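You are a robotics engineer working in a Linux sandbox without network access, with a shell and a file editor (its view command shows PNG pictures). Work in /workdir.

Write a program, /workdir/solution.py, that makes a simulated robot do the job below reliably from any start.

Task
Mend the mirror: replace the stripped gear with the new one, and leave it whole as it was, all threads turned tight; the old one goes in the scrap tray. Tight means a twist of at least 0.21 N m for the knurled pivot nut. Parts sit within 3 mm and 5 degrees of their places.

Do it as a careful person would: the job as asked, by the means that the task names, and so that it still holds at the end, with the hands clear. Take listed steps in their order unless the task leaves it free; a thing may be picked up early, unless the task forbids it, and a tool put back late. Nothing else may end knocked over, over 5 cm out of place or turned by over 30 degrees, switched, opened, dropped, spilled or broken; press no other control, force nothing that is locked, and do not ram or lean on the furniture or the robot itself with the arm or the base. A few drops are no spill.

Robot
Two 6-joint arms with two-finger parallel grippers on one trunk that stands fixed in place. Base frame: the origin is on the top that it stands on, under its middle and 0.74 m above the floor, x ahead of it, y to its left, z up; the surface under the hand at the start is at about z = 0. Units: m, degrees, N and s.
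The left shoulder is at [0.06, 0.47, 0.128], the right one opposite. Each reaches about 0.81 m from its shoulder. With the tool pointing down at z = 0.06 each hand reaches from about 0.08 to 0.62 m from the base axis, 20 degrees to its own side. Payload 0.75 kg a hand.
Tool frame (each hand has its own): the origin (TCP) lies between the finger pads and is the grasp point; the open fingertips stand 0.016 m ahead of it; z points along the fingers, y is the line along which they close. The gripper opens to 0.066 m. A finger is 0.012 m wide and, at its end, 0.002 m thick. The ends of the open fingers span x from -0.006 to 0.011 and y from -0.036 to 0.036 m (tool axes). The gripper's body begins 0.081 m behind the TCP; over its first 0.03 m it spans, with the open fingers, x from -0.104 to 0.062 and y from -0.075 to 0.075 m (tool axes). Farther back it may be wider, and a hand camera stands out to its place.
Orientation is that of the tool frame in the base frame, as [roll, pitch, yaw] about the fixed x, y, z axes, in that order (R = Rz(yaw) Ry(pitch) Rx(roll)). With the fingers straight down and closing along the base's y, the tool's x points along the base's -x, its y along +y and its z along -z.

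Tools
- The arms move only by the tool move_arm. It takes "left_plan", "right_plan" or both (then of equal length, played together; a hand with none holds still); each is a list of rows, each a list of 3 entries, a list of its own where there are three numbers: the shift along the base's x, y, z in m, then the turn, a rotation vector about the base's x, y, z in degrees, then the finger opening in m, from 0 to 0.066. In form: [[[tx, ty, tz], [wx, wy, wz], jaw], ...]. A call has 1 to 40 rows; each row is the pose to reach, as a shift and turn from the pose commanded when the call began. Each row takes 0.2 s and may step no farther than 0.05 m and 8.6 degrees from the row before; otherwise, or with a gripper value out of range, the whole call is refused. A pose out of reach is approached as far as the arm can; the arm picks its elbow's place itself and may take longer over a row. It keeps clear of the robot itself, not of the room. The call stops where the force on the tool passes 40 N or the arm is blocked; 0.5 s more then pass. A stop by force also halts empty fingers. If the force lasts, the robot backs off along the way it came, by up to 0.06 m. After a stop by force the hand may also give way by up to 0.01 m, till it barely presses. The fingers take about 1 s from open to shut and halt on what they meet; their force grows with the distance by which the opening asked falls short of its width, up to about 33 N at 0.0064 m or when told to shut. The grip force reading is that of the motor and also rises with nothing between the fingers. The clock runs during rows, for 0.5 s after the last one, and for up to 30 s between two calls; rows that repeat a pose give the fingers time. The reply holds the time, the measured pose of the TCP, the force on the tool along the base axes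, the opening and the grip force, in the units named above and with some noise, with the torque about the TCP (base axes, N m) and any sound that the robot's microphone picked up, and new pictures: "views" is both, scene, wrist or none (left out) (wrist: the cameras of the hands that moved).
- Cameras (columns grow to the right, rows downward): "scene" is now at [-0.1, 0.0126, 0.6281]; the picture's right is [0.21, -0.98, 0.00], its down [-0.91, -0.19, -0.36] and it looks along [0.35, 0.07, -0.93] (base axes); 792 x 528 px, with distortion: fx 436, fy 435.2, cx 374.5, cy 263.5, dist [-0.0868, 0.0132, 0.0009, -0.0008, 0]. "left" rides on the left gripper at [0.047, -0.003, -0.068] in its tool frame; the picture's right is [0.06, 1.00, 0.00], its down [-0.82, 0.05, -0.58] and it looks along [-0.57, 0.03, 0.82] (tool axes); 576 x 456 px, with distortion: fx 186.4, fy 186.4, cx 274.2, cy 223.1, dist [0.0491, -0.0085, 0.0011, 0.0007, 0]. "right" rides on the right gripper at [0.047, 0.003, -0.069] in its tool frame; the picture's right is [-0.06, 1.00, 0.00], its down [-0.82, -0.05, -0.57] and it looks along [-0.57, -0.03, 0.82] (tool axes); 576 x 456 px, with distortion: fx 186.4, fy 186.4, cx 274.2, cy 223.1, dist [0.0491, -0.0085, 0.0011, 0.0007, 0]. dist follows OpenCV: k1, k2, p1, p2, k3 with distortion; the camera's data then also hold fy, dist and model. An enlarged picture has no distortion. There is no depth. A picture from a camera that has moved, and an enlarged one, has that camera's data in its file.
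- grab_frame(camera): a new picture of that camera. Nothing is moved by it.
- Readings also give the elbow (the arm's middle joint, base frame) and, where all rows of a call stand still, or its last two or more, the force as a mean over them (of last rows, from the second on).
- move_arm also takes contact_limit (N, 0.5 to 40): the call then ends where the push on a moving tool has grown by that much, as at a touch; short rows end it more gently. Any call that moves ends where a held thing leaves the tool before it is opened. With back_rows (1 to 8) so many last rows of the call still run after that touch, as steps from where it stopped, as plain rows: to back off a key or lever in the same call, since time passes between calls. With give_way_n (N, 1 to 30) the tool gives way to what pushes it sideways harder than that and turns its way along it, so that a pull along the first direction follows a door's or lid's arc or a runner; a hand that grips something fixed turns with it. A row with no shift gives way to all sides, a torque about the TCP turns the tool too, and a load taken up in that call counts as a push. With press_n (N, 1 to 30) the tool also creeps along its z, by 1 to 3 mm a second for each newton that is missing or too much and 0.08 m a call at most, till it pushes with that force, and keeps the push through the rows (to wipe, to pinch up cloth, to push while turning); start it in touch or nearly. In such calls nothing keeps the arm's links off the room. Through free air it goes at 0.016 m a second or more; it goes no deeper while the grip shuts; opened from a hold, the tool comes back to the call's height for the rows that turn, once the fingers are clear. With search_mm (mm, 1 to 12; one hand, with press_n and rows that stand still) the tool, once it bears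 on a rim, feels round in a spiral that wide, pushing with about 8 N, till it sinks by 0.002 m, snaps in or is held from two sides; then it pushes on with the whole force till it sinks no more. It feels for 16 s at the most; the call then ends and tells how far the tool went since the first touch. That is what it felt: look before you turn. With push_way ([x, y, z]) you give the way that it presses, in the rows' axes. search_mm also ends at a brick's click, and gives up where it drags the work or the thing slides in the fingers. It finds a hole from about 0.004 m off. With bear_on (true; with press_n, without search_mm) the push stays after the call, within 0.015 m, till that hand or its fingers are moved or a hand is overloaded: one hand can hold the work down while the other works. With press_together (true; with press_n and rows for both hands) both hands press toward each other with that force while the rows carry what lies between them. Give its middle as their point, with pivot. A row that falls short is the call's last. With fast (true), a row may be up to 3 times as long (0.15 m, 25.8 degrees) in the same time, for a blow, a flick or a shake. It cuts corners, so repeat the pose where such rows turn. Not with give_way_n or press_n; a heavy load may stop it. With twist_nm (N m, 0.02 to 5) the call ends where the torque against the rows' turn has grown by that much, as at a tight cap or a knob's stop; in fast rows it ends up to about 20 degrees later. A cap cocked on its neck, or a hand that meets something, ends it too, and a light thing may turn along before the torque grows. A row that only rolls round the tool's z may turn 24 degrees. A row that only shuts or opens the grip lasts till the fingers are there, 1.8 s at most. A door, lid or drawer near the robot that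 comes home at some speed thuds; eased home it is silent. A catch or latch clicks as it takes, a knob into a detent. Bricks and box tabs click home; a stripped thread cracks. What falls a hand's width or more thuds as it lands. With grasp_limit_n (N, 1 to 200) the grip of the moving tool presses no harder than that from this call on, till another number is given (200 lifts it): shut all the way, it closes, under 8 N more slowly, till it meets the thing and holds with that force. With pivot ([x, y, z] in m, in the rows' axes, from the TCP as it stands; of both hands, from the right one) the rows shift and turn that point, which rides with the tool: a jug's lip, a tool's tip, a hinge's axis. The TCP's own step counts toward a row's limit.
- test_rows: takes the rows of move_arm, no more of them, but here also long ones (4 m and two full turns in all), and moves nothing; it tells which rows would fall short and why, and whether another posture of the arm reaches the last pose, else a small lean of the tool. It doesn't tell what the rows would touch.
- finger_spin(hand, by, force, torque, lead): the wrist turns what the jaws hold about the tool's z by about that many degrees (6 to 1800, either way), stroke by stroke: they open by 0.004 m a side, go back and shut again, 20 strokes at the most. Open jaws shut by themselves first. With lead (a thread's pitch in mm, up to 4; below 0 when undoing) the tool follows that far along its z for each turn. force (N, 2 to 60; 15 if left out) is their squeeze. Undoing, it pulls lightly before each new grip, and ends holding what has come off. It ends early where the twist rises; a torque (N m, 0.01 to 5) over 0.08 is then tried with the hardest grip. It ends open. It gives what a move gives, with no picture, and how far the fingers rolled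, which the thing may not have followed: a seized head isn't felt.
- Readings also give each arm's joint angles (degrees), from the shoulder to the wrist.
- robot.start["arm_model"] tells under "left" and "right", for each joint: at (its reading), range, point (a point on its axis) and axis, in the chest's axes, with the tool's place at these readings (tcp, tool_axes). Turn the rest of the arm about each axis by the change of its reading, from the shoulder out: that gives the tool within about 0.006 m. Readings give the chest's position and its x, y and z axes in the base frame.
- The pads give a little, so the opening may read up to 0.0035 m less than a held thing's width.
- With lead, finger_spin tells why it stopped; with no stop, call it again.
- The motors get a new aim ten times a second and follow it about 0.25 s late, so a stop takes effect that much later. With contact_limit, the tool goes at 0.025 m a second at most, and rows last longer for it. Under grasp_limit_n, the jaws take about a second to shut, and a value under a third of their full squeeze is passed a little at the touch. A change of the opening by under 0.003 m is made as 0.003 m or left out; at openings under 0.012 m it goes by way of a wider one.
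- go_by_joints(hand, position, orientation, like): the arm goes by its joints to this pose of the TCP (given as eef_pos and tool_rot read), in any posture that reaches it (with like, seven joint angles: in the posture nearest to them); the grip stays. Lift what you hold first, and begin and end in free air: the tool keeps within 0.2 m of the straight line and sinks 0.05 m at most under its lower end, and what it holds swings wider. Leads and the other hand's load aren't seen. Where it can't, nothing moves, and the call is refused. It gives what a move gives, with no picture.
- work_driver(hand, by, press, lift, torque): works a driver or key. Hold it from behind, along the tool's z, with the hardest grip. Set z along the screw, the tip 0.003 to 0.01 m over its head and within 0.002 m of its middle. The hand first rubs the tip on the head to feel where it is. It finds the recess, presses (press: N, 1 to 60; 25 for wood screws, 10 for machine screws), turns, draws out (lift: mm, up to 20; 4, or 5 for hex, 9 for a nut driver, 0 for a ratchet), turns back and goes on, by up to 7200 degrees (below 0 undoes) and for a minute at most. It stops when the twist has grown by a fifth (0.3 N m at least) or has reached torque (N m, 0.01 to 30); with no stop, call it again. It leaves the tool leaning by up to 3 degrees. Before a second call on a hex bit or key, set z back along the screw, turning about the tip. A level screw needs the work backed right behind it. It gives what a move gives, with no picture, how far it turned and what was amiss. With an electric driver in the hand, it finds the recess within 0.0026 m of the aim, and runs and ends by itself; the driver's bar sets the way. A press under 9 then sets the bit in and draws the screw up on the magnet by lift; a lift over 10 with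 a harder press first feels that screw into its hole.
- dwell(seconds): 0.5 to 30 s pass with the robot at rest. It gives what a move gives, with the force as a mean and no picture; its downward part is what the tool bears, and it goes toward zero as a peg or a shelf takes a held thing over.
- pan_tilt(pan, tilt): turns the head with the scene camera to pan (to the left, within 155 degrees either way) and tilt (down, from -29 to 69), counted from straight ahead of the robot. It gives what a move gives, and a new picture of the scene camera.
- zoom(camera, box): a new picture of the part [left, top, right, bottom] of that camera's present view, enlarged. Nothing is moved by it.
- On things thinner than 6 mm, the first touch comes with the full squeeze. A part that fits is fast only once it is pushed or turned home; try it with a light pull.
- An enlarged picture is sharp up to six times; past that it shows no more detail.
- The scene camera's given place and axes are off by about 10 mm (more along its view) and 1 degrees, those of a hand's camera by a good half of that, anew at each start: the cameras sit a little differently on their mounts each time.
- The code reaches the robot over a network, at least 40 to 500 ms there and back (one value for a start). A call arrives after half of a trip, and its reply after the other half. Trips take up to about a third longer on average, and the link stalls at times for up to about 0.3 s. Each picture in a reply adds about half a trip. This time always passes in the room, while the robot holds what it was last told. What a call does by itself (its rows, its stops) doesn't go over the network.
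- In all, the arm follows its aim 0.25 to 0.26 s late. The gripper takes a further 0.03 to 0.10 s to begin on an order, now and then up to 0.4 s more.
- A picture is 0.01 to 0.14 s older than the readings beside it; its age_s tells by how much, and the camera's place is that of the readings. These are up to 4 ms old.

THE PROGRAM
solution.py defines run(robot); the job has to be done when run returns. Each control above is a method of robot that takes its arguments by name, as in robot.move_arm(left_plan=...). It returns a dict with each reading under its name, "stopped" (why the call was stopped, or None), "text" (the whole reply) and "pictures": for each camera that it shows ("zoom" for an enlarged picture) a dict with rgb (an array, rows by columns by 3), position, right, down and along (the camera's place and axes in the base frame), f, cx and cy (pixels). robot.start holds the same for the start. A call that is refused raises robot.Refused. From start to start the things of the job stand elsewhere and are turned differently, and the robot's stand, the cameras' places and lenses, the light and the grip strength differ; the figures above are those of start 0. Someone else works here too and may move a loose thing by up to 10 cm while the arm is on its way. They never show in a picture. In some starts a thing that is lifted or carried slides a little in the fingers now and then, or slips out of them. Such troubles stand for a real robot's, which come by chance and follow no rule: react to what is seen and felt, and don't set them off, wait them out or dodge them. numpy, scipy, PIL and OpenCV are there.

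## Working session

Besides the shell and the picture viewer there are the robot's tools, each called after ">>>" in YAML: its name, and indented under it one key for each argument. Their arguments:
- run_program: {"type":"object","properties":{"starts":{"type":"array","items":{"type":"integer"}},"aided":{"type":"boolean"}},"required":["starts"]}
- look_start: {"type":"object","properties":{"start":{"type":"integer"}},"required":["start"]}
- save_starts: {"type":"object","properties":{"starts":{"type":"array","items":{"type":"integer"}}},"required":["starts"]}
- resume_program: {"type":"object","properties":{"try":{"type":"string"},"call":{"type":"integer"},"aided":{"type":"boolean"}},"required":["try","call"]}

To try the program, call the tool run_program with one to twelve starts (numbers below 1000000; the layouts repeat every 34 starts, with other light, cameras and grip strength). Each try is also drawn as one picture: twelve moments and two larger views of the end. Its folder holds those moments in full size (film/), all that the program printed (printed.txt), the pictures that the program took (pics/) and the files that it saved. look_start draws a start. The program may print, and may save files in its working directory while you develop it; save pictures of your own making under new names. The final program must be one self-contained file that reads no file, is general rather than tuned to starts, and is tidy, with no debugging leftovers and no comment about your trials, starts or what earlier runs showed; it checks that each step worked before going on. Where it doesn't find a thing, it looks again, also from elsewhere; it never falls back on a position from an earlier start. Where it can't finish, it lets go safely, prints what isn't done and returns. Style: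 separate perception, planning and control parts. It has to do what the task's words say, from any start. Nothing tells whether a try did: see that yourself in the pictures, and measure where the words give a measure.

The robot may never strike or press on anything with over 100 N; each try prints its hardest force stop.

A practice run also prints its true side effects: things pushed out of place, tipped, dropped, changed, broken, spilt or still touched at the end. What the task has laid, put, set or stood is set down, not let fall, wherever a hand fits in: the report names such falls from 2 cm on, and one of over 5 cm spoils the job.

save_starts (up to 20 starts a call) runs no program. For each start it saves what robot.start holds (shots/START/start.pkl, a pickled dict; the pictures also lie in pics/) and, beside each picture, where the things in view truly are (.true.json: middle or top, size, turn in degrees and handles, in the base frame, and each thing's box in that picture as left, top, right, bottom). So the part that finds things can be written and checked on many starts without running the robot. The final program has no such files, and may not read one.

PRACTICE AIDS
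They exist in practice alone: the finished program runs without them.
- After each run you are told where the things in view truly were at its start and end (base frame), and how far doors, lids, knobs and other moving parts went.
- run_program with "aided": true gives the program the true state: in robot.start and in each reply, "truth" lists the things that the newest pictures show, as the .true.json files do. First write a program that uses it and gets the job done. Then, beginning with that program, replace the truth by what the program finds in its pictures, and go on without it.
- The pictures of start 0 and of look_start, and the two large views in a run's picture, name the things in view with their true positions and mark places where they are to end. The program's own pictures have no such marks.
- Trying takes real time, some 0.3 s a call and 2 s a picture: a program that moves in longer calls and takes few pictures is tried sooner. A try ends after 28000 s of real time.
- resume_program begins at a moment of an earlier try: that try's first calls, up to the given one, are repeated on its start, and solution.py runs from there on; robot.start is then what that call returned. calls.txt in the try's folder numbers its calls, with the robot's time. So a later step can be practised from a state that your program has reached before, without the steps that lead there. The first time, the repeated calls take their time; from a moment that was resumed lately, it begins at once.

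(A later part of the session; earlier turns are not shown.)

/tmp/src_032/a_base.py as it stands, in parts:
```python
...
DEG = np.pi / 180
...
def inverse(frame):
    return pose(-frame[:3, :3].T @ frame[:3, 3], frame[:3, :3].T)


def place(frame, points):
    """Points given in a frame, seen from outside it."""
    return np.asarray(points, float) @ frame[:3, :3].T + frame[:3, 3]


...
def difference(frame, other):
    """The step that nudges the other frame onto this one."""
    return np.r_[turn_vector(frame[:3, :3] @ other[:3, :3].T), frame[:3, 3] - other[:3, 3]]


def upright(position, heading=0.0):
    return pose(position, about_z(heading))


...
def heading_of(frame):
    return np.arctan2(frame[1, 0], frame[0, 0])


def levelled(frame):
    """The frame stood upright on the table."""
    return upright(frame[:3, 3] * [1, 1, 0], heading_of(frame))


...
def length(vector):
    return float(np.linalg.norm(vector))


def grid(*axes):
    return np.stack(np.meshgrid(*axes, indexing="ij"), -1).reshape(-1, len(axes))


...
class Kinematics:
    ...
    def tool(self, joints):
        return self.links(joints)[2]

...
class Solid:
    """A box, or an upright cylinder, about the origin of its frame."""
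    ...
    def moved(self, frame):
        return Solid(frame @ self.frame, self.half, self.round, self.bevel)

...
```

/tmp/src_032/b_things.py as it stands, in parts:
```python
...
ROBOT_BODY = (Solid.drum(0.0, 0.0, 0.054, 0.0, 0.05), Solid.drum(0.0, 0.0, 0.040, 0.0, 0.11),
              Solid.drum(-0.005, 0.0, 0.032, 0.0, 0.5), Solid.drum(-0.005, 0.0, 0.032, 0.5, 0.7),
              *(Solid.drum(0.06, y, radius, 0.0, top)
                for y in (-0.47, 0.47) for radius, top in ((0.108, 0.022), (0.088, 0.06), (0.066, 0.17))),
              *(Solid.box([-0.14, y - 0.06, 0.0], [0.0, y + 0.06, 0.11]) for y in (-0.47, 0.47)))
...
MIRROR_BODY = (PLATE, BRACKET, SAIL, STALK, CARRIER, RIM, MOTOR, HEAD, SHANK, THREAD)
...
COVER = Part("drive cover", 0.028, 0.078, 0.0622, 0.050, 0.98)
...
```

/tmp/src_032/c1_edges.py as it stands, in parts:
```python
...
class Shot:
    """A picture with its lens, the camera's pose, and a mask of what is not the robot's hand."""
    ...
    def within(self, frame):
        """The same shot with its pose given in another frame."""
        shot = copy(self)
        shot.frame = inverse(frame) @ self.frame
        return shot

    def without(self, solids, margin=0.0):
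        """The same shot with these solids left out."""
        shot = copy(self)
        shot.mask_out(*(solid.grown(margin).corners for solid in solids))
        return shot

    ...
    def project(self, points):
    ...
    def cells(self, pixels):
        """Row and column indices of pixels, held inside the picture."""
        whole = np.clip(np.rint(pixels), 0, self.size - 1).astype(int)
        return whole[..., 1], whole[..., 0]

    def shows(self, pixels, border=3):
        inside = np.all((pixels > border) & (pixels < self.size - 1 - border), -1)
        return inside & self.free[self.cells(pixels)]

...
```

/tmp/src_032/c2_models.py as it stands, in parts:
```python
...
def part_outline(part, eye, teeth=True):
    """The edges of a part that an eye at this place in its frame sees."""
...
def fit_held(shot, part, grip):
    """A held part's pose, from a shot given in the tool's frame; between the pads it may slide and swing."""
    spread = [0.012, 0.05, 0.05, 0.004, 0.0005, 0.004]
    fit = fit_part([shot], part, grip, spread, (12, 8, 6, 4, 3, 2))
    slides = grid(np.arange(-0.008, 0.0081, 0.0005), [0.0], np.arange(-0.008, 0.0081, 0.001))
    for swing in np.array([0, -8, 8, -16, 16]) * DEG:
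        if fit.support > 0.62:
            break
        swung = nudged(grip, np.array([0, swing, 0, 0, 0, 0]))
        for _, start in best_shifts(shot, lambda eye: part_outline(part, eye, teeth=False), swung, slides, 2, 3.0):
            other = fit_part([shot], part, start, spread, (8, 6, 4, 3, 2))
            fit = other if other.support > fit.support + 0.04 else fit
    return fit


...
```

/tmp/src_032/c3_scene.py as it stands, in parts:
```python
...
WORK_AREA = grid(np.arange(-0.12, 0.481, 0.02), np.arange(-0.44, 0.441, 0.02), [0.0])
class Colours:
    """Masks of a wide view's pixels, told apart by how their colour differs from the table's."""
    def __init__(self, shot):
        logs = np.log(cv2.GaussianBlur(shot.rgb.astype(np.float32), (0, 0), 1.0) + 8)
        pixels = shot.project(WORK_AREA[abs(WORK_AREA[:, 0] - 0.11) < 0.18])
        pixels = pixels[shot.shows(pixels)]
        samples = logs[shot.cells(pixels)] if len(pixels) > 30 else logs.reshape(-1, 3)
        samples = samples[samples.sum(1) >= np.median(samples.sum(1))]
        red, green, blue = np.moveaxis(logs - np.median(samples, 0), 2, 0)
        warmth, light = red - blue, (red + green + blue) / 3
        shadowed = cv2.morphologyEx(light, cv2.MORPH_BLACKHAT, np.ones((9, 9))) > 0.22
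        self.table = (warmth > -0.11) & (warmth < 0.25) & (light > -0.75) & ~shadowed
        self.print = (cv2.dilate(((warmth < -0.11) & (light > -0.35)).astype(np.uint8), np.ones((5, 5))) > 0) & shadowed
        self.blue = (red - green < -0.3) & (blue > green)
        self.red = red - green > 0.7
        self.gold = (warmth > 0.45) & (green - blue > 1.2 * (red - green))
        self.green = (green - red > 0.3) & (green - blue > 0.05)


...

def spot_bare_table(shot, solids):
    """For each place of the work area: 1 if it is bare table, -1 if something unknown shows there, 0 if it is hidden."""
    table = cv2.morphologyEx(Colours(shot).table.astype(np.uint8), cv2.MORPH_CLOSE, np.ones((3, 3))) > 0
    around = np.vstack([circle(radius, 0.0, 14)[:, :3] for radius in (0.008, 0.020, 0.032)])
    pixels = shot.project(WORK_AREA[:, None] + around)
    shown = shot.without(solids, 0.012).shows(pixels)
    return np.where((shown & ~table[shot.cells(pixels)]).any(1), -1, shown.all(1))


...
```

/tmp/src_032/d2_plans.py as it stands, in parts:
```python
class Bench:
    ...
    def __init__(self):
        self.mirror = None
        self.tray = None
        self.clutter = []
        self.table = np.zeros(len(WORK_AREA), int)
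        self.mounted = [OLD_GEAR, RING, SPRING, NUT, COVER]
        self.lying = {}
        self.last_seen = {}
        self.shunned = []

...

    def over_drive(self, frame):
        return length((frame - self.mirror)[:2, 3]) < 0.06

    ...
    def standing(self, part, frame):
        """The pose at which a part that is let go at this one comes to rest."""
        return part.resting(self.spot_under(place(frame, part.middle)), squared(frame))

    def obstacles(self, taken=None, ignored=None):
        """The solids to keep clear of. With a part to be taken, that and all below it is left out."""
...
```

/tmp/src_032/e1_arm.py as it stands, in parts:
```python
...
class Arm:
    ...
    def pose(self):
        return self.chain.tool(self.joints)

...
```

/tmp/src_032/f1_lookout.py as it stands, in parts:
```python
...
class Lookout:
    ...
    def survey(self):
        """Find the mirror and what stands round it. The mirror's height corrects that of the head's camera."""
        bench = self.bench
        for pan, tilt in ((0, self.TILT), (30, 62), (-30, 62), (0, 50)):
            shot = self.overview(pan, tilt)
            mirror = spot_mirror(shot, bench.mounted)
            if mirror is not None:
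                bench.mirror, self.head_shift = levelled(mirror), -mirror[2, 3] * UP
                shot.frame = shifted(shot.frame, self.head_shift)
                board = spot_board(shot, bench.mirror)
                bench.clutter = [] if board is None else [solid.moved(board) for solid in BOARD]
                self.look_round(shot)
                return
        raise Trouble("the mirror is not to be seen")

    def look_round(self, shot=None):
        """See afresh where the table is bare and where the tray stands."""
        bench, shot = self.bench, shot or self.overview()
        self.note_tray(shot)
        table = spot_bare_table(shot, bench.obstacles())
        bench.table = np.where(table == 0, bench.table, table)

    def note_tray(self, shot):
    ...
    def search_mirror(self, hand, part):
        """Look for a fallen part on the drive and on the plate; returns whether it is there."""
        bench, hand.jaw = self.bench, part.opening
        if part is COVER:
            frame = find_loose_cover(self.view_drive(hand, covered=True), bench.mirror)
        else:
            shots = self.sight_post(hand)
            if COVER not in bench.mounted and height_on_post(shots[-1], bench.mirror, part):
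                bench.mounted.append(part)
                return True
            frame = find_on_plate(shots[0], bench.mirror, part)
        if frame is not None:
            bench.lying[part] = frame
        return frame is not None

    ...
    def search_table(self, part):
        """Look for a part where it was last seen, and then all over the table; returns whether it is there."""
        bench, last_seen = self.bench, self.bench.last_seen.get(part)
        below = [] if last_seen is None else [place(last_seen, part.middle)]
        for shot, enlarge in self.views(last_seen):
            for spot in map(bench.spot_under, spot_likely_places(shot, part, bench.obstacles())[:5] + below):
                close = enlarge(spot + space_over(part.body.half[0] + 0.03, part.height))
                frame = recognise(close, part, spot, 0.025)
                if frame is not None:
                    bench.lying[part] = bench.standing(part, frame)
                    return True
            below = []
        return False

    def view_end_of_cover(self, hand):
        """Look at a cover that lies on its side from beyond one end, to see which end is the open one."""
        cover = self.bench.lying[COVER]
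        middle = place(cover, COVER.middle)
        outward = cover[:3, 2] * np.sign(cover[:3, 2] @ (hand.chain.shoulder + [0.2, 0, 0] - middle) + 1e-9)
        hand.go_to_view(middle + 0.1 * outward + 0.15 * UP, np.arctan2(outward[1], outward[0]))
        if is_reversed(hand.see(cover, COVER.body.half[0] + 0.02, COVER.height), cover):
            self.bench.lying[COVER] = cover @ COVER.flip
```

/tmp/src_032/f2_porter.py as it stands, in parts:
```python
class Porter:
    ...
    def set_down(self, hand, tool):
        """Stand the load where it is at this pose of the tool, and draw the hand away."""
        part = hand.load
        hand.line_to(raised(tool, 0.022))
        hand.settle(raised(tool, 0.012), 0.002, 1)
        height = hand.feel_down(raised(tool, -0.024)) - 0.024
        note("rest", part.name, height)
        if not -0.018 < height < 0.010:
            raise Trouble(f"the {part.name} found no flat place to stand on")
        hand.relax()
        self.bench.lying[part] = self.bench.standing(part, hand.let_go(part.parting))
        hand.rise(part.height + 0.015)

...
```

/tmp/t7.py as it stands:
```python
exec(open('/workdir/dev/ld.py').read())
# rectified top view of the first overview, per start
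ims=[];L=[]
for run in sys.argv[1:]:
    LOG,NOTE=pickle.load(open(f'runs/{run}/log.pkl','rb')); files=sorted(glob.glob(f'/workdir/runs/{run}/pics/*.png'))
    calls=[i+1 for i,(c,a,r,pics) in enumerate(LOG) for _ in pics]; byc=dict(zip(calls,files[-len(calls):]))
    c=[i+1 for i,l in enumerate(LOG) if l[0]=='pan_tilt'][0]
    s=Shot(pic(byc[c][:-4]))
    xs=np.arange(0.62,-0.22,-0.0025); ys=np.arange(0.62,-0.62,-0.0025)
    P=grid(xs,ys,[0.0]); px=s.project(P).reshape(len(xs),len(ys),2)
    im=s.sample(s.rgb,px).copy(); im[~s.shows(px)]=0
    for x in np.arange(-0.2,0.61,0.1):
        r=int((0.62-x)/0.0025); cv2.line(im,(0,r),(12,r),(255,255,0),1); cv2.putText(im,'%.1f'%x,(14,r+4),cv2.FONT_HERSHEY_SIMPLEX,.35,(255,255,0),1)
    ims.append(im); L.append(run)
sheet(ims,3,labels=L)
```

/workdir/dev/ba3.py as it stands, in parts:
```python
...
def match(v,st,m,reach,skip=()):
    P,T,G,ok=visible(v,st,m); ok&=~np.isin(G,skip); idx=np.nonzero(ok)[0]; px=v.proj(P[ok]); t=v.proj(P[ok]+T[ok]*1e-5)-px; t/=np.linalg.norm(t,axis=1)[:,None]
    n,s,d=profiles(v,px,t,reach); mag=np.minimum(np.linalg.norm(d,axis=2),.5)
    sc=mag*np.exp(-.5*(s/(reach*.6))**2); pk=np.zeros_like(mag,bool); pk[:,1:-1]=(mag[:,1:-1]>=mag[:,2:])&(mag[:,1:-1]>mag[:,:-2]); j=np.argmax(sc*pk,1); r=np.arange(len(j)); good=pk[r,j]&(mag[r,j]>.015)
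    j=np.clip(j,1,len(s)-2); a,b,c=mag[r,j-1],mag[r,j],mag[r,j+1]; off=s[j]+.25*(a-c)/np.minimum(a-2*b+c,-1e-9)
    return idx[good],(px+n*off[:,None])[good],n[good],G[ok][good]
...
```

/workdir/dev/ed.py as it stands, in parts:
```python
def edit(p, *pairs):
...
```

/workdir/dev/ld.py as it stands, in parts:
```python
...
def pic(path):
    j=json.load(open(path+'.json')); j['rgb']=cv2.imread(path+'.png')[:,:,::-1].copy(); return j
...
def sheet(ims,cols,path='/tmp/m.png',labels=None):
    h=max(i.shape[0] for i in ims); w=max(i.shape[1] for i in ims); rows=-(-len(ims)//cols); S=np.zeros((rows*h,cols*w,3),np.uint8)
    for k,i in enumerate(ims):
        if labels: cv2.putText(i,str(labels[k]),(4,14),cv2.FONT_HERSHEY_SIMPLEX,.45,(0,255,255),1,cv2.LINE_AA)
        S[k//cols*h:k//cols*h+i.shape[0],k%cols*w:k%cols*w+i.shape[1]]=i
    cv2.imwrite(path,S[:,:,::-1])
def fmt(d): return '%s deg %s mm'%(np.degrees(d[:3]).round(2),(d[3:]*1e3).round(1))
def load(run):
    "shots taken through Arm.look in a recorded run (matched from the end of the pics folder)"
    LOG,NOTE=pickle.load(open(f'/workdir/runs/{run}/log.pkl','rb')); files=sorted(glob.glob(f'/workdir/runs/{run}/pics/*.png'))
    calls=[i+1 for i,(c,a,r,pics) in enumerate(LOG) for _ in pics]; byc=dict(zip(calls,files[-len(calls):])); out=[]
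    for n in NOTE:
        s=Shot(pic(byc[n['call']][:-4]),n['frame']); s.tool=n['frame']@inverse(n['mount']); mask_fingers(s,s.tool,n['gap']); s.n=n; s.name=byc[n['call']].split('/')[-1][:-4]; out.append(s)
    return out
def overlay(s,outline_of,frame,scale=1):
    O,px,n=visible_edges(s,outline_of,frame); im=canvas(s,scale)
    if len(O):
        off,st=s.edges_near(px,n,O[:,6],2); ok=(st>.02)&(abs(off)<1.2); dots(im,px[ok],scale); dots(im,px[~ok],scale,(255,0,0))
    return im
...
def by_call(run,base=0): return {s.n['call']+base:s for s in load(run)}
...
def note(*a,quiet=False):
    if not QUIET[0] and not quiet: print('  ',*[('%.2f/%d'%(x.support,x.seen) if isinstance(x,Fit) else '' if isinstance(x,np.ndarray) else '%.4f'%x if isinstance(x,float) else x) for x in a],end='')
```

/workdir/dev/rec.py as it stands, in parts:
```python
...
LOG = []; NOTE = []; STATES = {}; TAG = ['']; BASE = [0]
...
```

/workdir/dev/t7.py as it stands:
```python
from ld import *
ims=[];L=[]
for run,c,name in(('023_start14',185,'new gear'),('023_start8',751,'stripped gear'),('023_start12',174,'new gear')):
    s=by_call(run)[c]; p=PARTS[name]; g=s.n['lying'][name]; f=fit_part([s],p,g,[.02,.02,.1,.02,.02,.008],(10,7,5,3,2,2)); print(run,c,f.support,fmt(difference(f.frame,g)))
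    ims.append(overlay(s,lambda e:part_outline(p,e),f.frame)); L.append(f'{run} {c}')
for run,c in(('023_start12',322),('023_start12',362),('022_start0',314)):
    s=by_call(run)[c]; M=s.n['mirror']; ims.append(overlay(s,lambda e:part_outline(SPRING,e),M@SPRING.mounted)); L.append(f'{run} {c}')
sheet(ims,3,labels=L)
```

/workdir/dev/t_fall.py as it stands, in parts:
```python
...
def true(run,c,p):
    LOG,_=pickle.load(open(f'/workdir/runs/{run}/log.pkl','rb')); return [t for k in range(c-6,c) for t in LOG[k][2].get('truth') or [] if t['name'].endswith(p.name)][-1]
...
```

View /tmp/m.png

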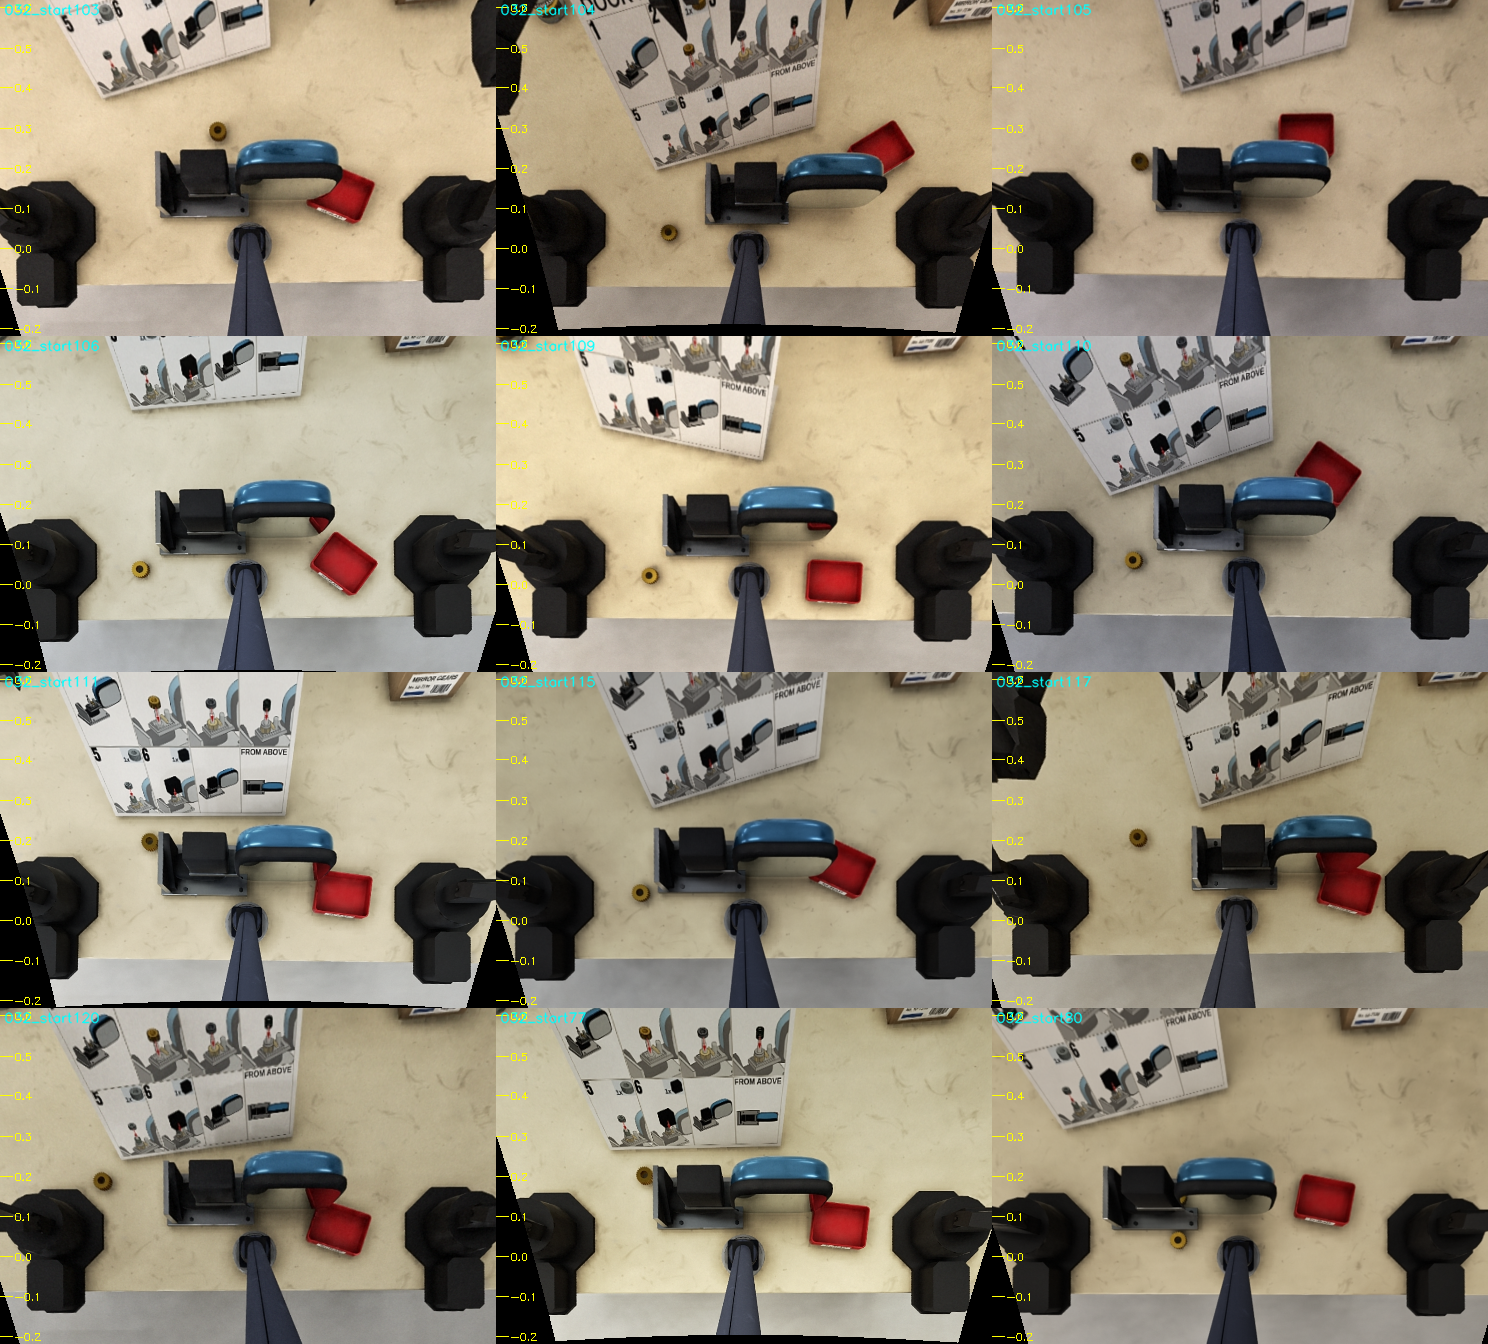

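```bash
cd /workdir && for k in $(seq 0 19); do python - <<E
import json,glob
f=glob.glob('shots/$k/**/*scene*.true.json',recursive=True)
t=json.load(open(f[0]))
t=t if isinstance(t,list) else t.get('things',t)
c=[x for x in t if 'cover' in x['name']]
print($k, [(x.get('turn'),[round(v,2) for v in (x.get('middle') or x.get('top'))]) for x in c])
E
done; ls runs | tr '\n' ' '
```

```text
002_start0 003_start0 004_start0 005_start0 006_start0 007_start0 008_start0 009_start0 010_start0 011_start0 012_start0 012_start4 013_start0 013_start5 014_start0 015_start0 016_start0 017_start0 017_start4 018_start0 019_start0 020_start0 021_start0 022_start0 023_start12 023_start14 023_start5 023_start8 024_start5 025_start1 025_start10 025_start11 025_start13 025_start15 025_start2 025_start3 025_start4 025_start5 025_start6 025_start7 025_start9 026_start34 026_start35 026_start36 026_start39 026_start40 026_start44 026_start45 026_start46 026_start50 026_start51 026_start52 026_start53 027_start10 027_start11 027_start12 027_start14 027_start16 027_start17 027_start18 027_start19 027_start37 027_start42 027_start52 027_start9 028_start35 028_start36 028_start38 028_start39 028_start40 028_start41 028_start43 028_start44 028_start46 028_start47 028_start49 028_start86 029_start0 029_start10 029_start16 029_start3 029_start40 029_start5 030_start40 030_start46 030_start68 030_start69 030_start70 030_start71 030_start72 030_start73 030_start75 030_start76 030_start77 030_start78 031_start102 031_start107 031_start108 031_start112 031_start113 031_start114 031_start116 031_start118 031_start119 031_start121 031_start77 031_start78 032_start103 032_start104 032_start105 032_start106 032_start109 032_start110 032_start111 032_start115 032_start117 032_start120 032_start77 032_start80 Traceback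 (most recent call last):
  File "<stdin>", line 6, in <module>
TypeError: 'NoneType' object is not iterable
Traceback (most recent call last):
  File "<stdin>", line 6, in <module>
TypeError: 'NoneType' object is not iterable
Traceback (most recent call last):
  File "<stdin>", line 6, in <module>
TypeError: 'NoneType' object is not iterable
Traceback (most recent call last):
  File "<stdin>", line 6, in <module>
TypeError: 'NoneType' object is not iterable
Traceback (most recent call last):
  File "<stdin>", line 6, in <module>
TypeError: 'NoneType' object is not iterable
Traceback (most recent call last):
  File "<stdin>", line 6, in <module>
TypeError: 'NoneType' object is not iterable
Traceback (most recent call last):
  File "<stdin>", line 6, in <module>
TypeError: 'NoneType' object is not iterable
Traceback (most recent call last):
  File "<stdin>", line 6, in <module>
TypeError: 'NoneType' object is not iterable
Traceback (most recent call last):
  File "<stdin>", line 6, in <module>
TypeError: 'NoneType' object is not iterable
Traceback (most recent call last):
  File "<stdin>", line 6, in <module>
TypeError: 'NoneType' object is not iterable
Traceback (most recent call last):
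  File "<stdin>", line 6, in <module>
TypeError: 'NoneType' object is not iterable
Traceback (most recent call last):
  File "<stdin>", line 6, in <module>
TypeError: 'NoneType' object is not iterable
Traceback (most recent call last):
  File "<stdin>", line 6, in <module>
TypeError: 'NoneType' object is not iterable
Traceback (most recent call last):
  File "<stdin>", line 6, in <module>
TypeError: 'NoneType' object is not iterable
Traceback (most recent call last):
  File "<stdin>", line 6, in <module>
TypeError: 'NoneType' object is not iterable
Traceback (most recent call last):
  File "<stdin>", line 6, in <module>
TypeError: 'NoneType' object is not iterable
Traceback (most recent call last):
  File "<stdin>", line 6, in <module>
TypeError: 'NoneType' object is not iterable
Traceback (most recent call last):
  File "<stdin>", line 6, in <module>
TypeError: 'NoneType' object is not iterable
Traceback (most recent call last):
  File "<stdin>", line 6, in <module>
TypeError: 'NoneType' object is not iterable
Traceback (most recent call last):
  File "<stdin>", line 6, in <module>
TypeError: 'NoneType' object is not iterable
```

```bash
cd /workdir && python /tmp/t7.py $(ls runs | grep ^031)
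```

```text
(no output)
```

View /tmp/m.png

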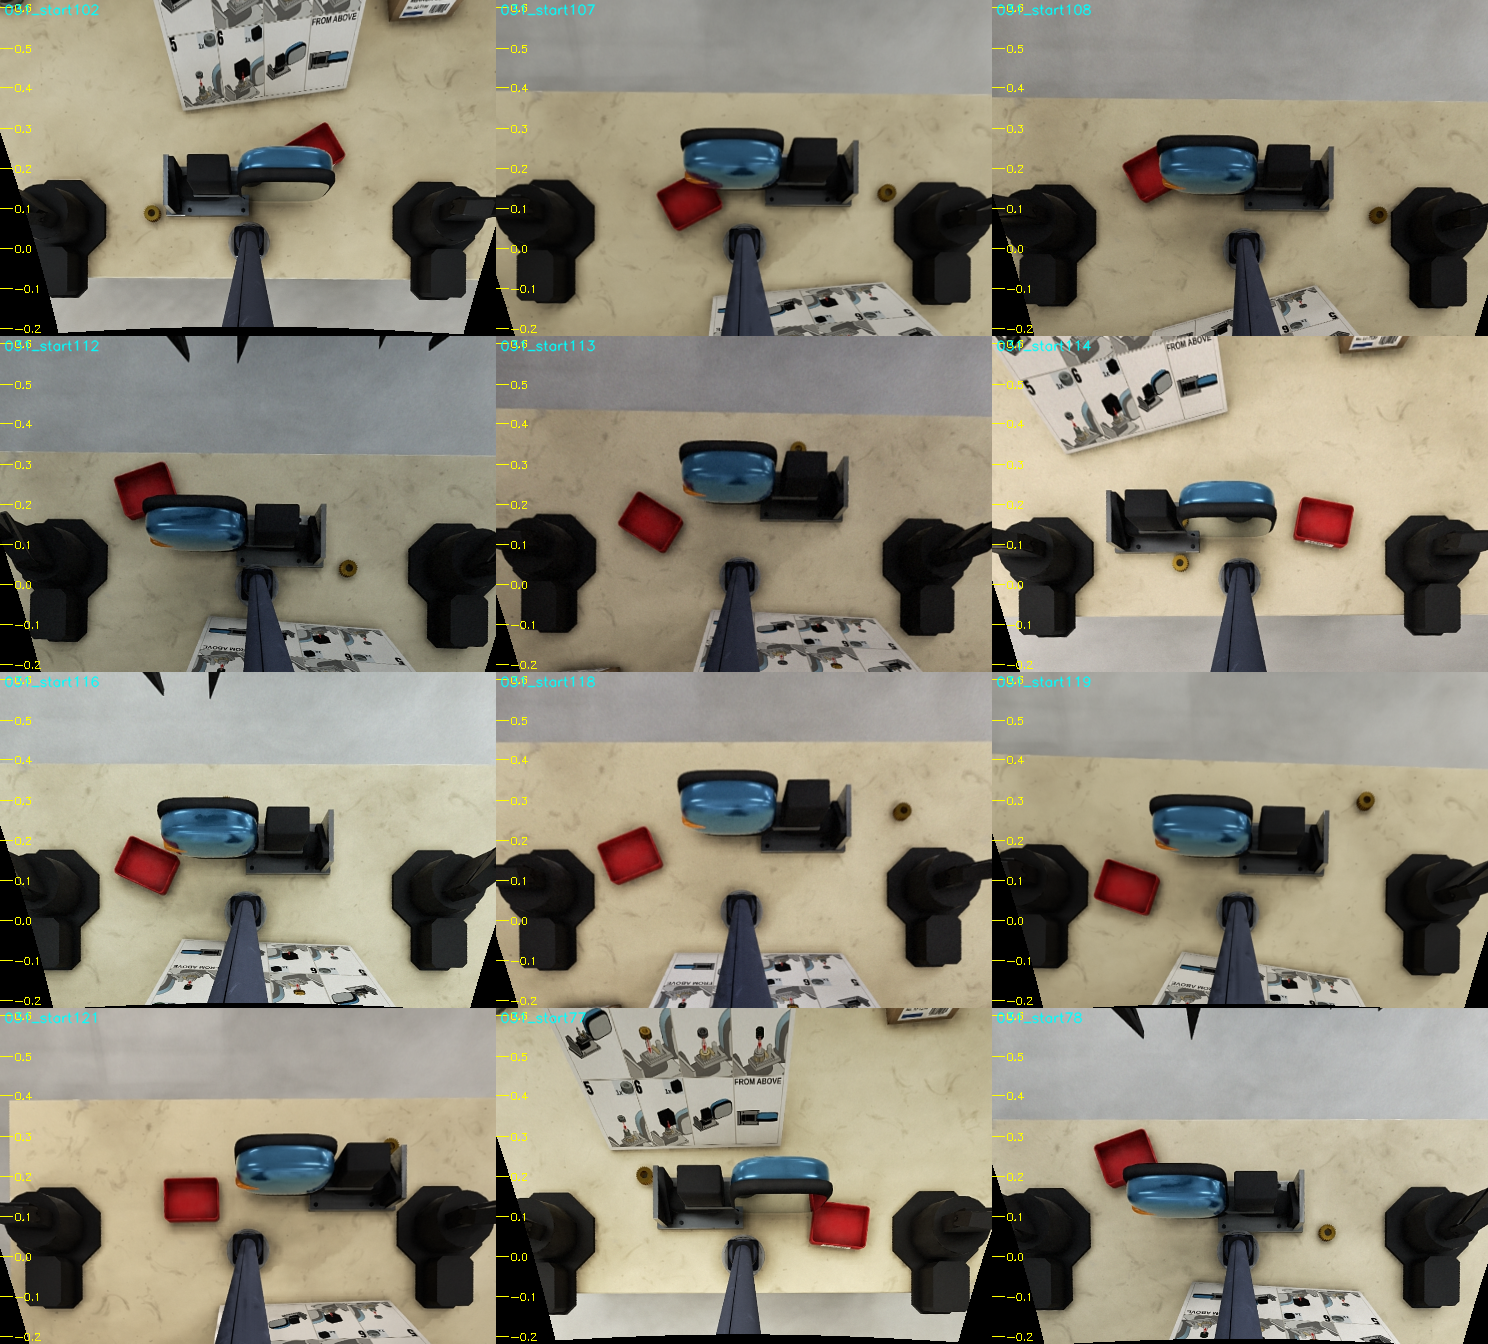

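```bash
cd /workdir && cp -r src /tmp/src_032b && cat > /tmp/e.py <<'E'
exec(open('dev/ed.py').read())
edit('src/c3_scene.py',
("""        warmth, light = red - blue, (red + green + blue) / 3
""","""        warmth, light = red - blue, (red + green + blue) / 3
        self.warmth = warmth
"""),
("""def spot_bare_table(shot, solids):""",'''def spot_table_edge(shot, mirror, solids):
    """The table's edge beside the mirror, as a frame with x outward, or None: a long line where its warm colour ends."""
    warmth, shot = Colours(shot).warmth, shot.without(solids, 0.005)
    outward, along = np.arange(0.08, 0.4, 0.004), np.arange(-0.5, 0.5, 0.01)
    steepest, edge = 0.035, None
    for side, angle in product((-90, 90), range(-6, 7)):
        frame = mirror @ upright([0.08, 0, 0], (side + angle) * DEG)
        pixels = shot.project(place(frame, grid(outward, along, [0.0]))).reshape(len(outward), len(along), 2)
        seen = np.ma.array(warmth[shot.cells(pixels)], mask=~shot.shows(pixels))
        drops = seen[:-4] - seen[4:]
        drops = np.ma.median(drops, 1).filled(0.0) * (drops.count(1) > 25)
        if drops.max() > steepest:
            steepest, edge = drops.max(), frame @ pose([outward[drops.argmax() + 2], 0, 0])
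    note("edge", float(steepest))
    return edge


def spot_bare_table(shot, solids):'''))
E
python /tmp/e.py; cat > /tmp/t8.py <<'E'
exec(open('/workdir/dev/ld.py').read())
for run in sys.argv[1:]:
    try: LOG,NOTE=pickle.load(open(f'runs/{run}/log.pkl','rb'))
    except Exception: continue
    files=sorted(glob.glob(f'/workdir/runs/{run}/pics/*.png'))
    calls=[i+1 for i,(c,a,r,pics) in enumerate(LOG) for _ in pics]; byc=dict(zip(calls,files[-len(calls):]))
    c=[i+1 for i,l in enumerate(LOG) if l[0]=='pan_tilt'][0]
    st=pickle.load(open(f'runs/{run}/states.pkl','rb'))
    if not st: continue
    d=pickle.loads(st[min(st)])
    s=Shot(pic(byc[c][:-4])); m=levelled(d['mirror'])
    solids=[*ROBOT_BODY,*[Solid(*x) for x in d['clutter']],*[x.moved(m) for x in MIRROR_BODY]]
    t=time.time(); print(run,end=''); e=spot_table_edge(s,m,solids)
    print('  ',None if e is None else (e[:2,3].round(3), round(np.degrees(heading_of(e)),1), place(inverse(m),e[:3,3]).round(3)), '%.2fs'%(time.time()-t))
E
python /tmp/t8.py $(ls runs | grep -E '^03[012]|^028')
```

```text
028_start35   edge 0.1566   (array([-0.082,  0.028]), np.float64(179.9), array([ 0.084, -0.22 ,  0.   ])) 0.05s
028_start36   edge 0.1543   (array([-0.086, -0.075]), np.float64(178.7), array([ 0.069, -0.216,  0.   ])) 0.04s
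028_start38   edge 0.1573   (array([-0.085,  0.027]), np.float64(179.3), array([ 0.08, -0.22,  0.  ])) 0.04s
028_start39   edge 0.1453   (array([ 0.358, -0.078]), np.float64(-0.1), array([ 0.077, -0.188,  0.   ])) 0.04s
028_start40   edge 0.1814   (array([ 0.407, -0.029]), np.float64(1.0), array([ 0.084, -0.24 ,  0.   ])) 0.04s
028_start41   edge 0.1651   (array([-0.087,  0.025]), np.float64(-179.8), array([ 0.08 , -0.228,  0.   ])) 0.06s
028_start43   edge 0.1673   (array([-0.075,  0.025]), np.float64(179.7), array([ 0.069, -0.204,  0.   ])) 0.05s
028_start44   edge 0.1926   (array([0.33 , 0.023]), np.float64(-1.8), array([ 0.073, -0.204,  0.   ])) 0.04s
028_start46   edge 0.1795   (array([-0.088,  0.122]), np.float64(179.7), array([ 0.076, -0.228,  0.   ])) 0.04s
028_start47   edge 0.1761   (array([-0.087,  0.022]), np.float64(-179.7), array([ 0.08 , -0.224,  0.   ])) 0.04s
028_start49   edge 0.1686   (array([-0.078, -0.072]), np.float64(179.4), array([ 0.073, -0.212,  0.   ])) 0.04s
028_start86   edge 0.1725   (array([-0.089,  0.022]), np.float64(-179.5), array([ 0.084, -0.224,  0.   ])) 0.04s
030_start40   edge 0.1862   (array([ 0.407, -0.029]), np.float64(0.9), array([ 0.084, -0.24 ,  0.   ])) 0.04s
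030_start46   edge 0.1760   (array([-0.088,  0.122]), np.float64(179.7), array([ 0.076, -0.228,  0.   ])) 0.04s
030_start68   edge 0.1662   (array([-0.09,  0.02]), np.float64(-178.9), array([ 0.08 , -0.232,  0.   ])) 0.04s
030_start69   edge 0.1097   (array([-0.094,  0.027]), np.float64(-179.6), array([ 0.084, -0.232,  0.   ])) 0.04s
030_start70   edge 0.1880   (array([-0.07 , -0.079]), np.float64(179.7), array([ 0.069, -0.208,  0.   ])) 0.04s
030_start71   edge 0.1446   (array([-0.097,  0.027]), np.float64(179.3), array([ 0.08 , -0.232,  0.   ])) 0.05s
030_start72   edge 0.1464   (array([-0.082,  0.028]), np.float64(179.8), array([ 0.08, -0.22,  0.  ])) 0.04s
030_start73   edge 0.1980   (array([ 0.364, -0.08 ]), np.float64(-0.9), array([ 0.073, -0.196,  0.   ])) 0.05s
030_start75   edge 0.2015   (array([-0.087,  0.022]), np.float64(-178.8), array([ 0.084, -0.228,  0.   ])) 0.04s
030_start76   edge 0.1500   (array([-0.105,  0.026]), np.float64(179.9), array([ 0.089, -0.244,  0.   ])) 0.04s
030_start77   edge 0.1033   (array([-0.097,  0.022]), np.float64(-179.8), array([ 0.072, -0.22 ,  0.   ])) 0.04s
030_start78   edge 0.1712   (array([0.342, 0.026]), np.float64(-0.3), array([ 0.076, -0.22 ,  0.   ])) 0.04s
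031_start102   edge 0.1686   (array([-0.073,  0.025]), np.float64(179.6), array([ 0.076, -0.216,  0.   ])) 0.04s
031_start107   edge 0.1975   (array([ 0.388, -0.078]), np.float64(-0.3), array([ 0.076, -0.216,  0.   ])) 0.04s
031_start108   edge 0.2147   (array([ 0.373, -0.033]), np.float64(-0.7), array([ 0.076, -0.212,  0.   ])) 0.04s
031_start112   edge 0.2140   (array([0.328, 0.023]), np.float64(-0.7), array([ 0.076, -0.208,  0.   ])) 0.04s
031_start113   edge 0.2098   (array([ 0.426, -0.081]), np.float64(-0.6), array([ 0.076, -0.208,  0.   ])) 0.04s
031_start114   edge 0.1404   (array([-0.082,  0.121]), np.float64(179.9), array([ 0.076, -0.224,  0.   ])) 0.04s
031_start116   edge 0.1533   (array([ 0.39 , -0.026]), np.float64(-0.4), array([ 0.08, -0.22,  0.  ])) 0.04s
031_start118   edge 0.1733   (array([ 0.448, -0.071]), np.float64(-0.0), array([ 0.084, -0.228,  0.   ])) 0.04s
031_start119   edge 0.1945   (array([ 0.395, -0.032]), np.float64(-1.6), array([ 0.076, -0.228,  0.   ])) 0.04s
031_start121   edge 0.1905   (array([ 0.394, -0.175]), np.float64(-0.1), array([ 0.076, -0.22 ,  0.   ])) 0.04s
031_start77   edge 0.1066   (array([-0.098,  0.023]), np.float64(-179.9), array([ 0.072, -0.22 ,  0.   ])) 0.04s
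031_start78   edge 0.1699   (array([0.343, 0.027]), np.float64(-0.3), array([ 0.076, -0.22 ,  0.   ])) 0.05s
032_start103   edge 0.1718   (array([-0.089,  0.027]), np.float64(-179.3), array([ 0.084, -0.228,  0.   ])) 0.05s
032_start104   edge 0.1564   (array([-0.094, -0.079]), np.float64(179.9), array([ 0.072, -0.22 ,  0.   ])) 0.04s
032_start105   edge 0.1897   (array([-0.069,  0.027]), np.float64(179.4), array([ 0.08 , -0.212,  0.   ])) 0.04s
032_start106   edge 0.1168   (array([-0.087,  0.028]), np.float64(179.9), array([ 0.08 , -0.224,  0.   ])) 0.04s
032_start109   edge 0.1655   (array([-0.086,  0.027]), np.float64(179.2), array([ 0.08 , -0.224,  0.   ])) 0.04s
032_start110   edge 0.2053   (array([-0.077,  0.03 ]), np.float64(178.8), array([ 0.084, -0.22 ,  0.   ])) 0.04s
032_start111   edge 0.1476   (array([-0.098,  0.025]), np.float64(179.4), array([ 0.072, -0.216,  0.   ])) 0.04s
032_start115   edge 0.1903   (array([-0.094,  0.021]), np.float64(-179.7), array([ 0.08 , -0.228,  0.   ])) 0.04s
032_start117   edge 0.1255   (array([-0.083, -0.075]), np.float64(-179.7), array([ 0.072, -0.22 ,  0.   ])) 0.04s
032_start120   edge 0.1819   (array([-0.086,  0.018]), np.float64(-179.7), array([ 0.084, -0.22 ,  0.   ])) 0.04s
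032_start77   edge 0.1128   (array([-0.098,  0.023]), np.float64(-179.8), array([ 0.072, -0.22 ,  0.   ])) 0.04s
032_start80   edge 0.1826   (array([-0.094,  0.123]), np.float64(179.4), array([ 0.076, -0.232,  0.   ])) 0.04s
```

```bash
cd /workdir && grep -n -A70 "put on the drive cover" runs/032_start104/notes.txt | grep -v "feel" | cut -c1-170 | head -70; cat runs/032_start104/printed.txt | head
```

```text
239:== put on the drive cover call 444 t 684.4
240-[446] find drive cover 1.00/192 [ 0.  0. -0.] deg [-0.9  0.2  0.1] mm
241-[448] find drive cover 1.00/192 [ 0.   0.  -0.1] deg [0.7 0.1 0.6] mm
242-[454] load drive cover 1.00/164 [ 0.2  0.2 -0. ] deg [-0.4 -0.2 -0.1] mm
243-[454] square [ 0.2 -0.5  0. ] deg [-0.3 -0.1  1.2] mm
244-[456] load drive cover 0.62/167 [0.6 1.  0.4] deg [1.1 0.4 2.8] mm
245-[456] square [ 0.8 -1.5  0. ] deg [-0.5 -1.2  4.1] mm
253-[467] fed 4.4000 13.1000 [-0.4 -0.  -0.3] deg [-0.8  1.   0. ] mm
257-[475] fed 9.6000 16.8000 [-0.5 -0.1 -0.2] deg [ 2.3 -0.3  0. ] mm
265-[487] fed 4.4000 13.3000 [-0.4 -0.1 -0.1] deg [-1.3  1.1  0. ] mm
271-[497] fed 4.1000 13.7000 [-0.6  0.  -0.2] deg [-0.3  1.3  0. ] mm
276-[503] fed 4.7000 14.2000 [-0.3 -0.1 -0.3] deg [-0.7 -0.6  0. ] mm
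283-[514] fed 3.9000 14.4000 [-0.8 -0.2 -0.1] deg [-1.   1.5  0. ] mm
289-[524] fed 4.6000 17.4000 [-0.2  0.1 -0.3] deg [-0.2 -0.5  0. ] mm
290-[524] TROUBLE the drive cover does not go down the post
291-[526] square [ 0.8 -1.5  0. ] deg [-0.5 -1.2  4.1] mm
292-[526] square [ 0.8 -1.5  0. ] deg [-0.5 -1.2  4.1] mm
293-[528] load drive cover 0.99/168 [-0.5  1.7 -0.3] deg [ 1.7 -0.6  4.1] mm
294-[528] square [ 0.3 -3.1  0. ] deg [-1.  -0.1  8.3] mm
295-[528] TROUBLE the drive cover sits askew in the fingers
296-[530] square [ 0.3 -3.1  0. ] deg [-1.  -0.1  8.3] mm
297-[531] spot tray 0.9474
298-[533] load drive cover 1.00/168 [-0.  -0.1  0. ] deg [-0.1  0.  -0. ] mm
305-[541] rest drive cover 0.0009
306-[546] find drive cover 1.00/192 [-0.  0.  0.] deg [-0.5  1.1  0.4] mm
307-[548] find drive cover 1.00/192 [ 0.  0. -0.] deg [ 0.3 -0.5  0.2] mm
308-[553] load drive cover 1.00/164 [ 0.1  0.3 -0. ] deg [-0.2 -0.1 -0.2] mm
309-[553] square [ 0.1 -0.   0. ] deg [-0.  -0.  -1.2] mm
put on the thrust ring [243] TROUBLE the thrust ring slipped from the fingers
put on the drive cover [524] TROUBLE the drive cover does not go down the post
put on the drive cover [528] TROUBLE the drive cover sits askew in the fingers
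The mirror is mended, and the stripped gear lies in the scrap tray.
```

```bash
cd /workdir && cat runs/03[012]_*/notes.txt runs/028_*/notes.txt | grep "\] load " | python -c "
import sys,re,collections,numpy as np
D=collections.defaultdict(list)
for l in sys.stdin:
    m=re.match(r'\[\d+\] load (.*?) (\d\.\d\d)/(\d+)',l); D[m[1]].append(float(m[2]))
for k,v in D.items(): print(k,len(v),np.percentile(v,[0,1,2,5,10,25,50,90]).round(2))
"; cat runs/03[012]_*/printed.txt runs/028_*/printed.txt | grep TROUBLE | sed 's/.*TROUBLE //' | sort | uniq -c | sort -rn
```

```text
drive cover 209 [0.3  0.31 0.64 0.88 0.91 0.95 0.99 1.  ]
pivot nut 189 [0.43 0.56 0.58 0.59 0.6  0.64 0.67 0.73]
pivot spring 186 [0.56 0.58 0.6  0.62 0.65 0.68 0.71 0.8 ]
thrust ring 187 [0.6  0.64 0.65 0.67 0.68 0.7  0.72 0.78]
stripped gear 201 [0.61 0.63 0.65 0.67 0.7  0.74 0.78 0.82]
new gear 109 [0.77 0.8  0.82 0.84 0.85 0.89 0.94 0.98]
      8 the stripped gear is not where it was
      7 there is no clear way for the arm
      7 the drive cover is not to be found
      5 the drive cover does not go down the post
      4 the new gear is not where it was
      3 the thrust ring slipped from the fingers
      3 the pivot spring is not where it was
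      3 the hand has no room at the new gear
      3 the drive cover slipped from the fingers
      3 the drive cover sits askew in the fingers
      2 the thrust ring is not where it was
      2 the new gear slipped from the fingers
      2 the new gear lies another way round
      2 the drive cover is not where it was
      2 no hand can get at the stripped gear
      2 no hand can get at the new gear
      1 the stripped gear found no flat place to stand on
      1 the pivot nut sits askew in the fingers
      1 the pivot nut is not where it was
      1 the drive cover sat askew in the fingers
```

```bash
cd /workdir && grep -H "load drive cover 0\.[0-8]" runs/03[012]_*/notes.txt runs/028_*/notes.txt | cut -c1-150; cat > /tmp/e.py <<'E'
exec(open('dev/ed.py').read())
edit('src/c2_models.py',
("""    slides = grid(np.arange(-0.008, 0.0081, 0.0005), [0.0], np.arange(-0.008, 0.0081, 0.001))
""","""    far, good = (0.014, 0.85) if part is COVER else (0.008, 0.62)
    slides = grid(np.arange(-far, far + 1e-4, 0.0005), [0.0], np.arange(-far, far + 1e-4, 0.001))
"""),
("if fit.support > 0.62:\n            break","if fit.support > good:\n            break"))
edit('src/d2_plans.py',
("""        self.table = np.zeros(len(WORK_AREA), int)
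""","""        self.edge = None
        self.table = np.zeros(len(WORK_AREA), int)
"""),
('''    def over_drive(self, frame):''','''    def find(self, part, frame):
        """Note where a part lies. The cover looks the same when turned by half; it is taken to have turned least."""
        if part is COVER and part in self.last_seen:
            frame = min(frame, frame @ upright([0, 0, 0], np.pi),
                        key=lambda option: length(difference(option, self.last_seen[part])[:3]))
        self.lying[part] = frame

    def note_table(self, seen):
        """Take in where a view shows the table to be bare; at and beyond its edge, no place is."""
        self.table = np.where(seen == 0, self.table, seen)
        if self.edge is not None:
            self.table[place(inverse(self.edge), WORK_AREA)[:, 0] > -0.032] = -1

    def over_drive(self, frame):'''))
edit('src/f1_lookout.py',
("""                self.look_round(shot)
                return
""","""                bench.edge = spot_table_edge(shot, bench.mirror, bench.obstacles())
                self.look_round(shot)
                return
"""),
("""        table = spot_bare_table(shot, bench.obstacles())
        bench.table = np.where(table == 0, bench.table, table)
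""","""        bench.note_table(spot_bare_table(shot, bench.obstacles()))
"""),
("""            bench.lying[part] = frame
        return""","""            bench.find(part, frame)
        return"""),
("bench.lying[part] = bench.standing(part, frame)","bench.find(part, bench.standing(part, frame))"),
("self.bench.lying[COVER] = cover @ COVER.flip","self.bench.find(COVER, cover @ COVER.flip)"))
edit('src/f2_porter.py',
("""        if not -0.018 < height < 0.010:
""","""        if not -0.018 < height < 0.010:
            self.bench.shunned.append(tool[:3, 3] * [1, 1, 0])
"""))
E
python /tmp/e.py; cat > /tmp/t9.py <<'E'
exec(open('/workdir/dev/ld.py').read())
ims=[];L=[]
for a in sys.argv[1:]:
    run,c=a.split(':'); S=by_call(run)
    s=S[int(c)]; sh=s.within(s.tool); t=time.time(); f=fit_held(sh,COVER,s.n['grip']); print(a,f.support,f.seen,fmt(difference(f.frame,s.n['grip'])),'%.1fs'%(time.time()-t))
    ims.append(overlay(sh,lambda e:part_outline(COVER,e),f.frame)); L.append(a)
sheet(ims,3,labels=L)
E
```

```text
runs/030_start70/notes.txt:[28] load drive cover 0.88/164 [0.3 0.5 0.2] deg [-0.5 -0.4 -0.9] mm
runs/030_start70/notes.txt:[455] load drive cover 0.89/165 [ 0.2  0.2 -0. ] deg [ 0.2 -0.1  0. ] mm
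runs/032_start104/notes.txt:[456] load drive cover 0.62/167 [0.6 1.  0.4] deg [1.1 0.4 2.8] mm
runs/032_start109/notes.txt:[448] load drive cover 0.89/165 [-0.   0.1  0. ] deg [0.1 0.  0. ] mm
runs/028_start35/notes.txt:[31] load drive cover 0.88/165 [-0.2 -0.   0.1] deg [-1.   0.1 -0.9] mm
runs/028_start35/notes.txt:[455] load drive cover 0.89/164 [-0.   0.1 -0. ] deg [0.1 0.  0. ] mm
runs/028_start39/notes.txt:[434] load drive cover 0.80/159 [ 0.4  0.2 -0.4] deg [-0.9 -0.8 -0.1] mm
runs/028_start39/notes.txt:[437] load drive cover 0.83/159 [ 0.   0.1 -0.1] deg [0.  0.  0.1] mm
runs/028_start40/notes.txt:[499] load drive cover 0.75/96 [-0.1  0.9 -0.5] deg [ 1.  -0.1 -0.6] mm
runs/028_start40/notes.txt:[502] load drive cover 0.82/96 [ 0.2 -0.9  0. ] deg [-1.1  0.3  0.6] mm
runs/028_start40/notes.txt:[592] load drive cover 0.31/77 [ 0.  -7.   0.7] deg [4.3 0.1 6.6] mm
runs/028_start40/notes.txt:[654] load drive cover 0.30/73 [-0.  -9.6  0.8] deg [ 6.4 -0.1  3.8] mm
runs/028_start40/notes.txt:[718] load drive cover 0.30/60 [  0.  -15.8   0.2] deg [ 6.6  0.  -2. ] mm
runs/028_start40/notes.txt:[792] load drive cover 0.35/60 [  0.  -16.    0.4] deg [ 6.3 -0.  -3.3] mm
```

```bash
cd /workdir && python /tmp/t9.py 032_start104:456 028_start39:434 028_start40:499 028_start40:502 028_start40:592 028_start40:718
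```

```text
032_start104:456 1.0 169 [-0.16  1.09 -0.19] deg [1.1 0.1 7.1] mm 0.1s
028_start39:434 0.7987421383647799 159 [ 0.42  0.16 -0.39] deg [-0.9 -0.8 -0.1] mm 0.3s
028_start40:499 0.9263157894736842 95 [-0.09 -0.41 -0.47] deg [ 2.1 -0.2 -1.3] mm 0.1s
028_start40:502 0.9381443298969072 97 [ 0.12 -2.19  0.39] deg [ 0.   0.2 -0.1] mm 0.1s
028_start40:592 0.2972972972972973 74 [-0.02  0.16  1.  ] deg [13.6  0.   2.3] mm 0.3s
028_start40:718 0.2753623188405797 69 [ 0.01 -1.6   0.16] deg [15.6  0.1 -0.6] mm 0.3s
```

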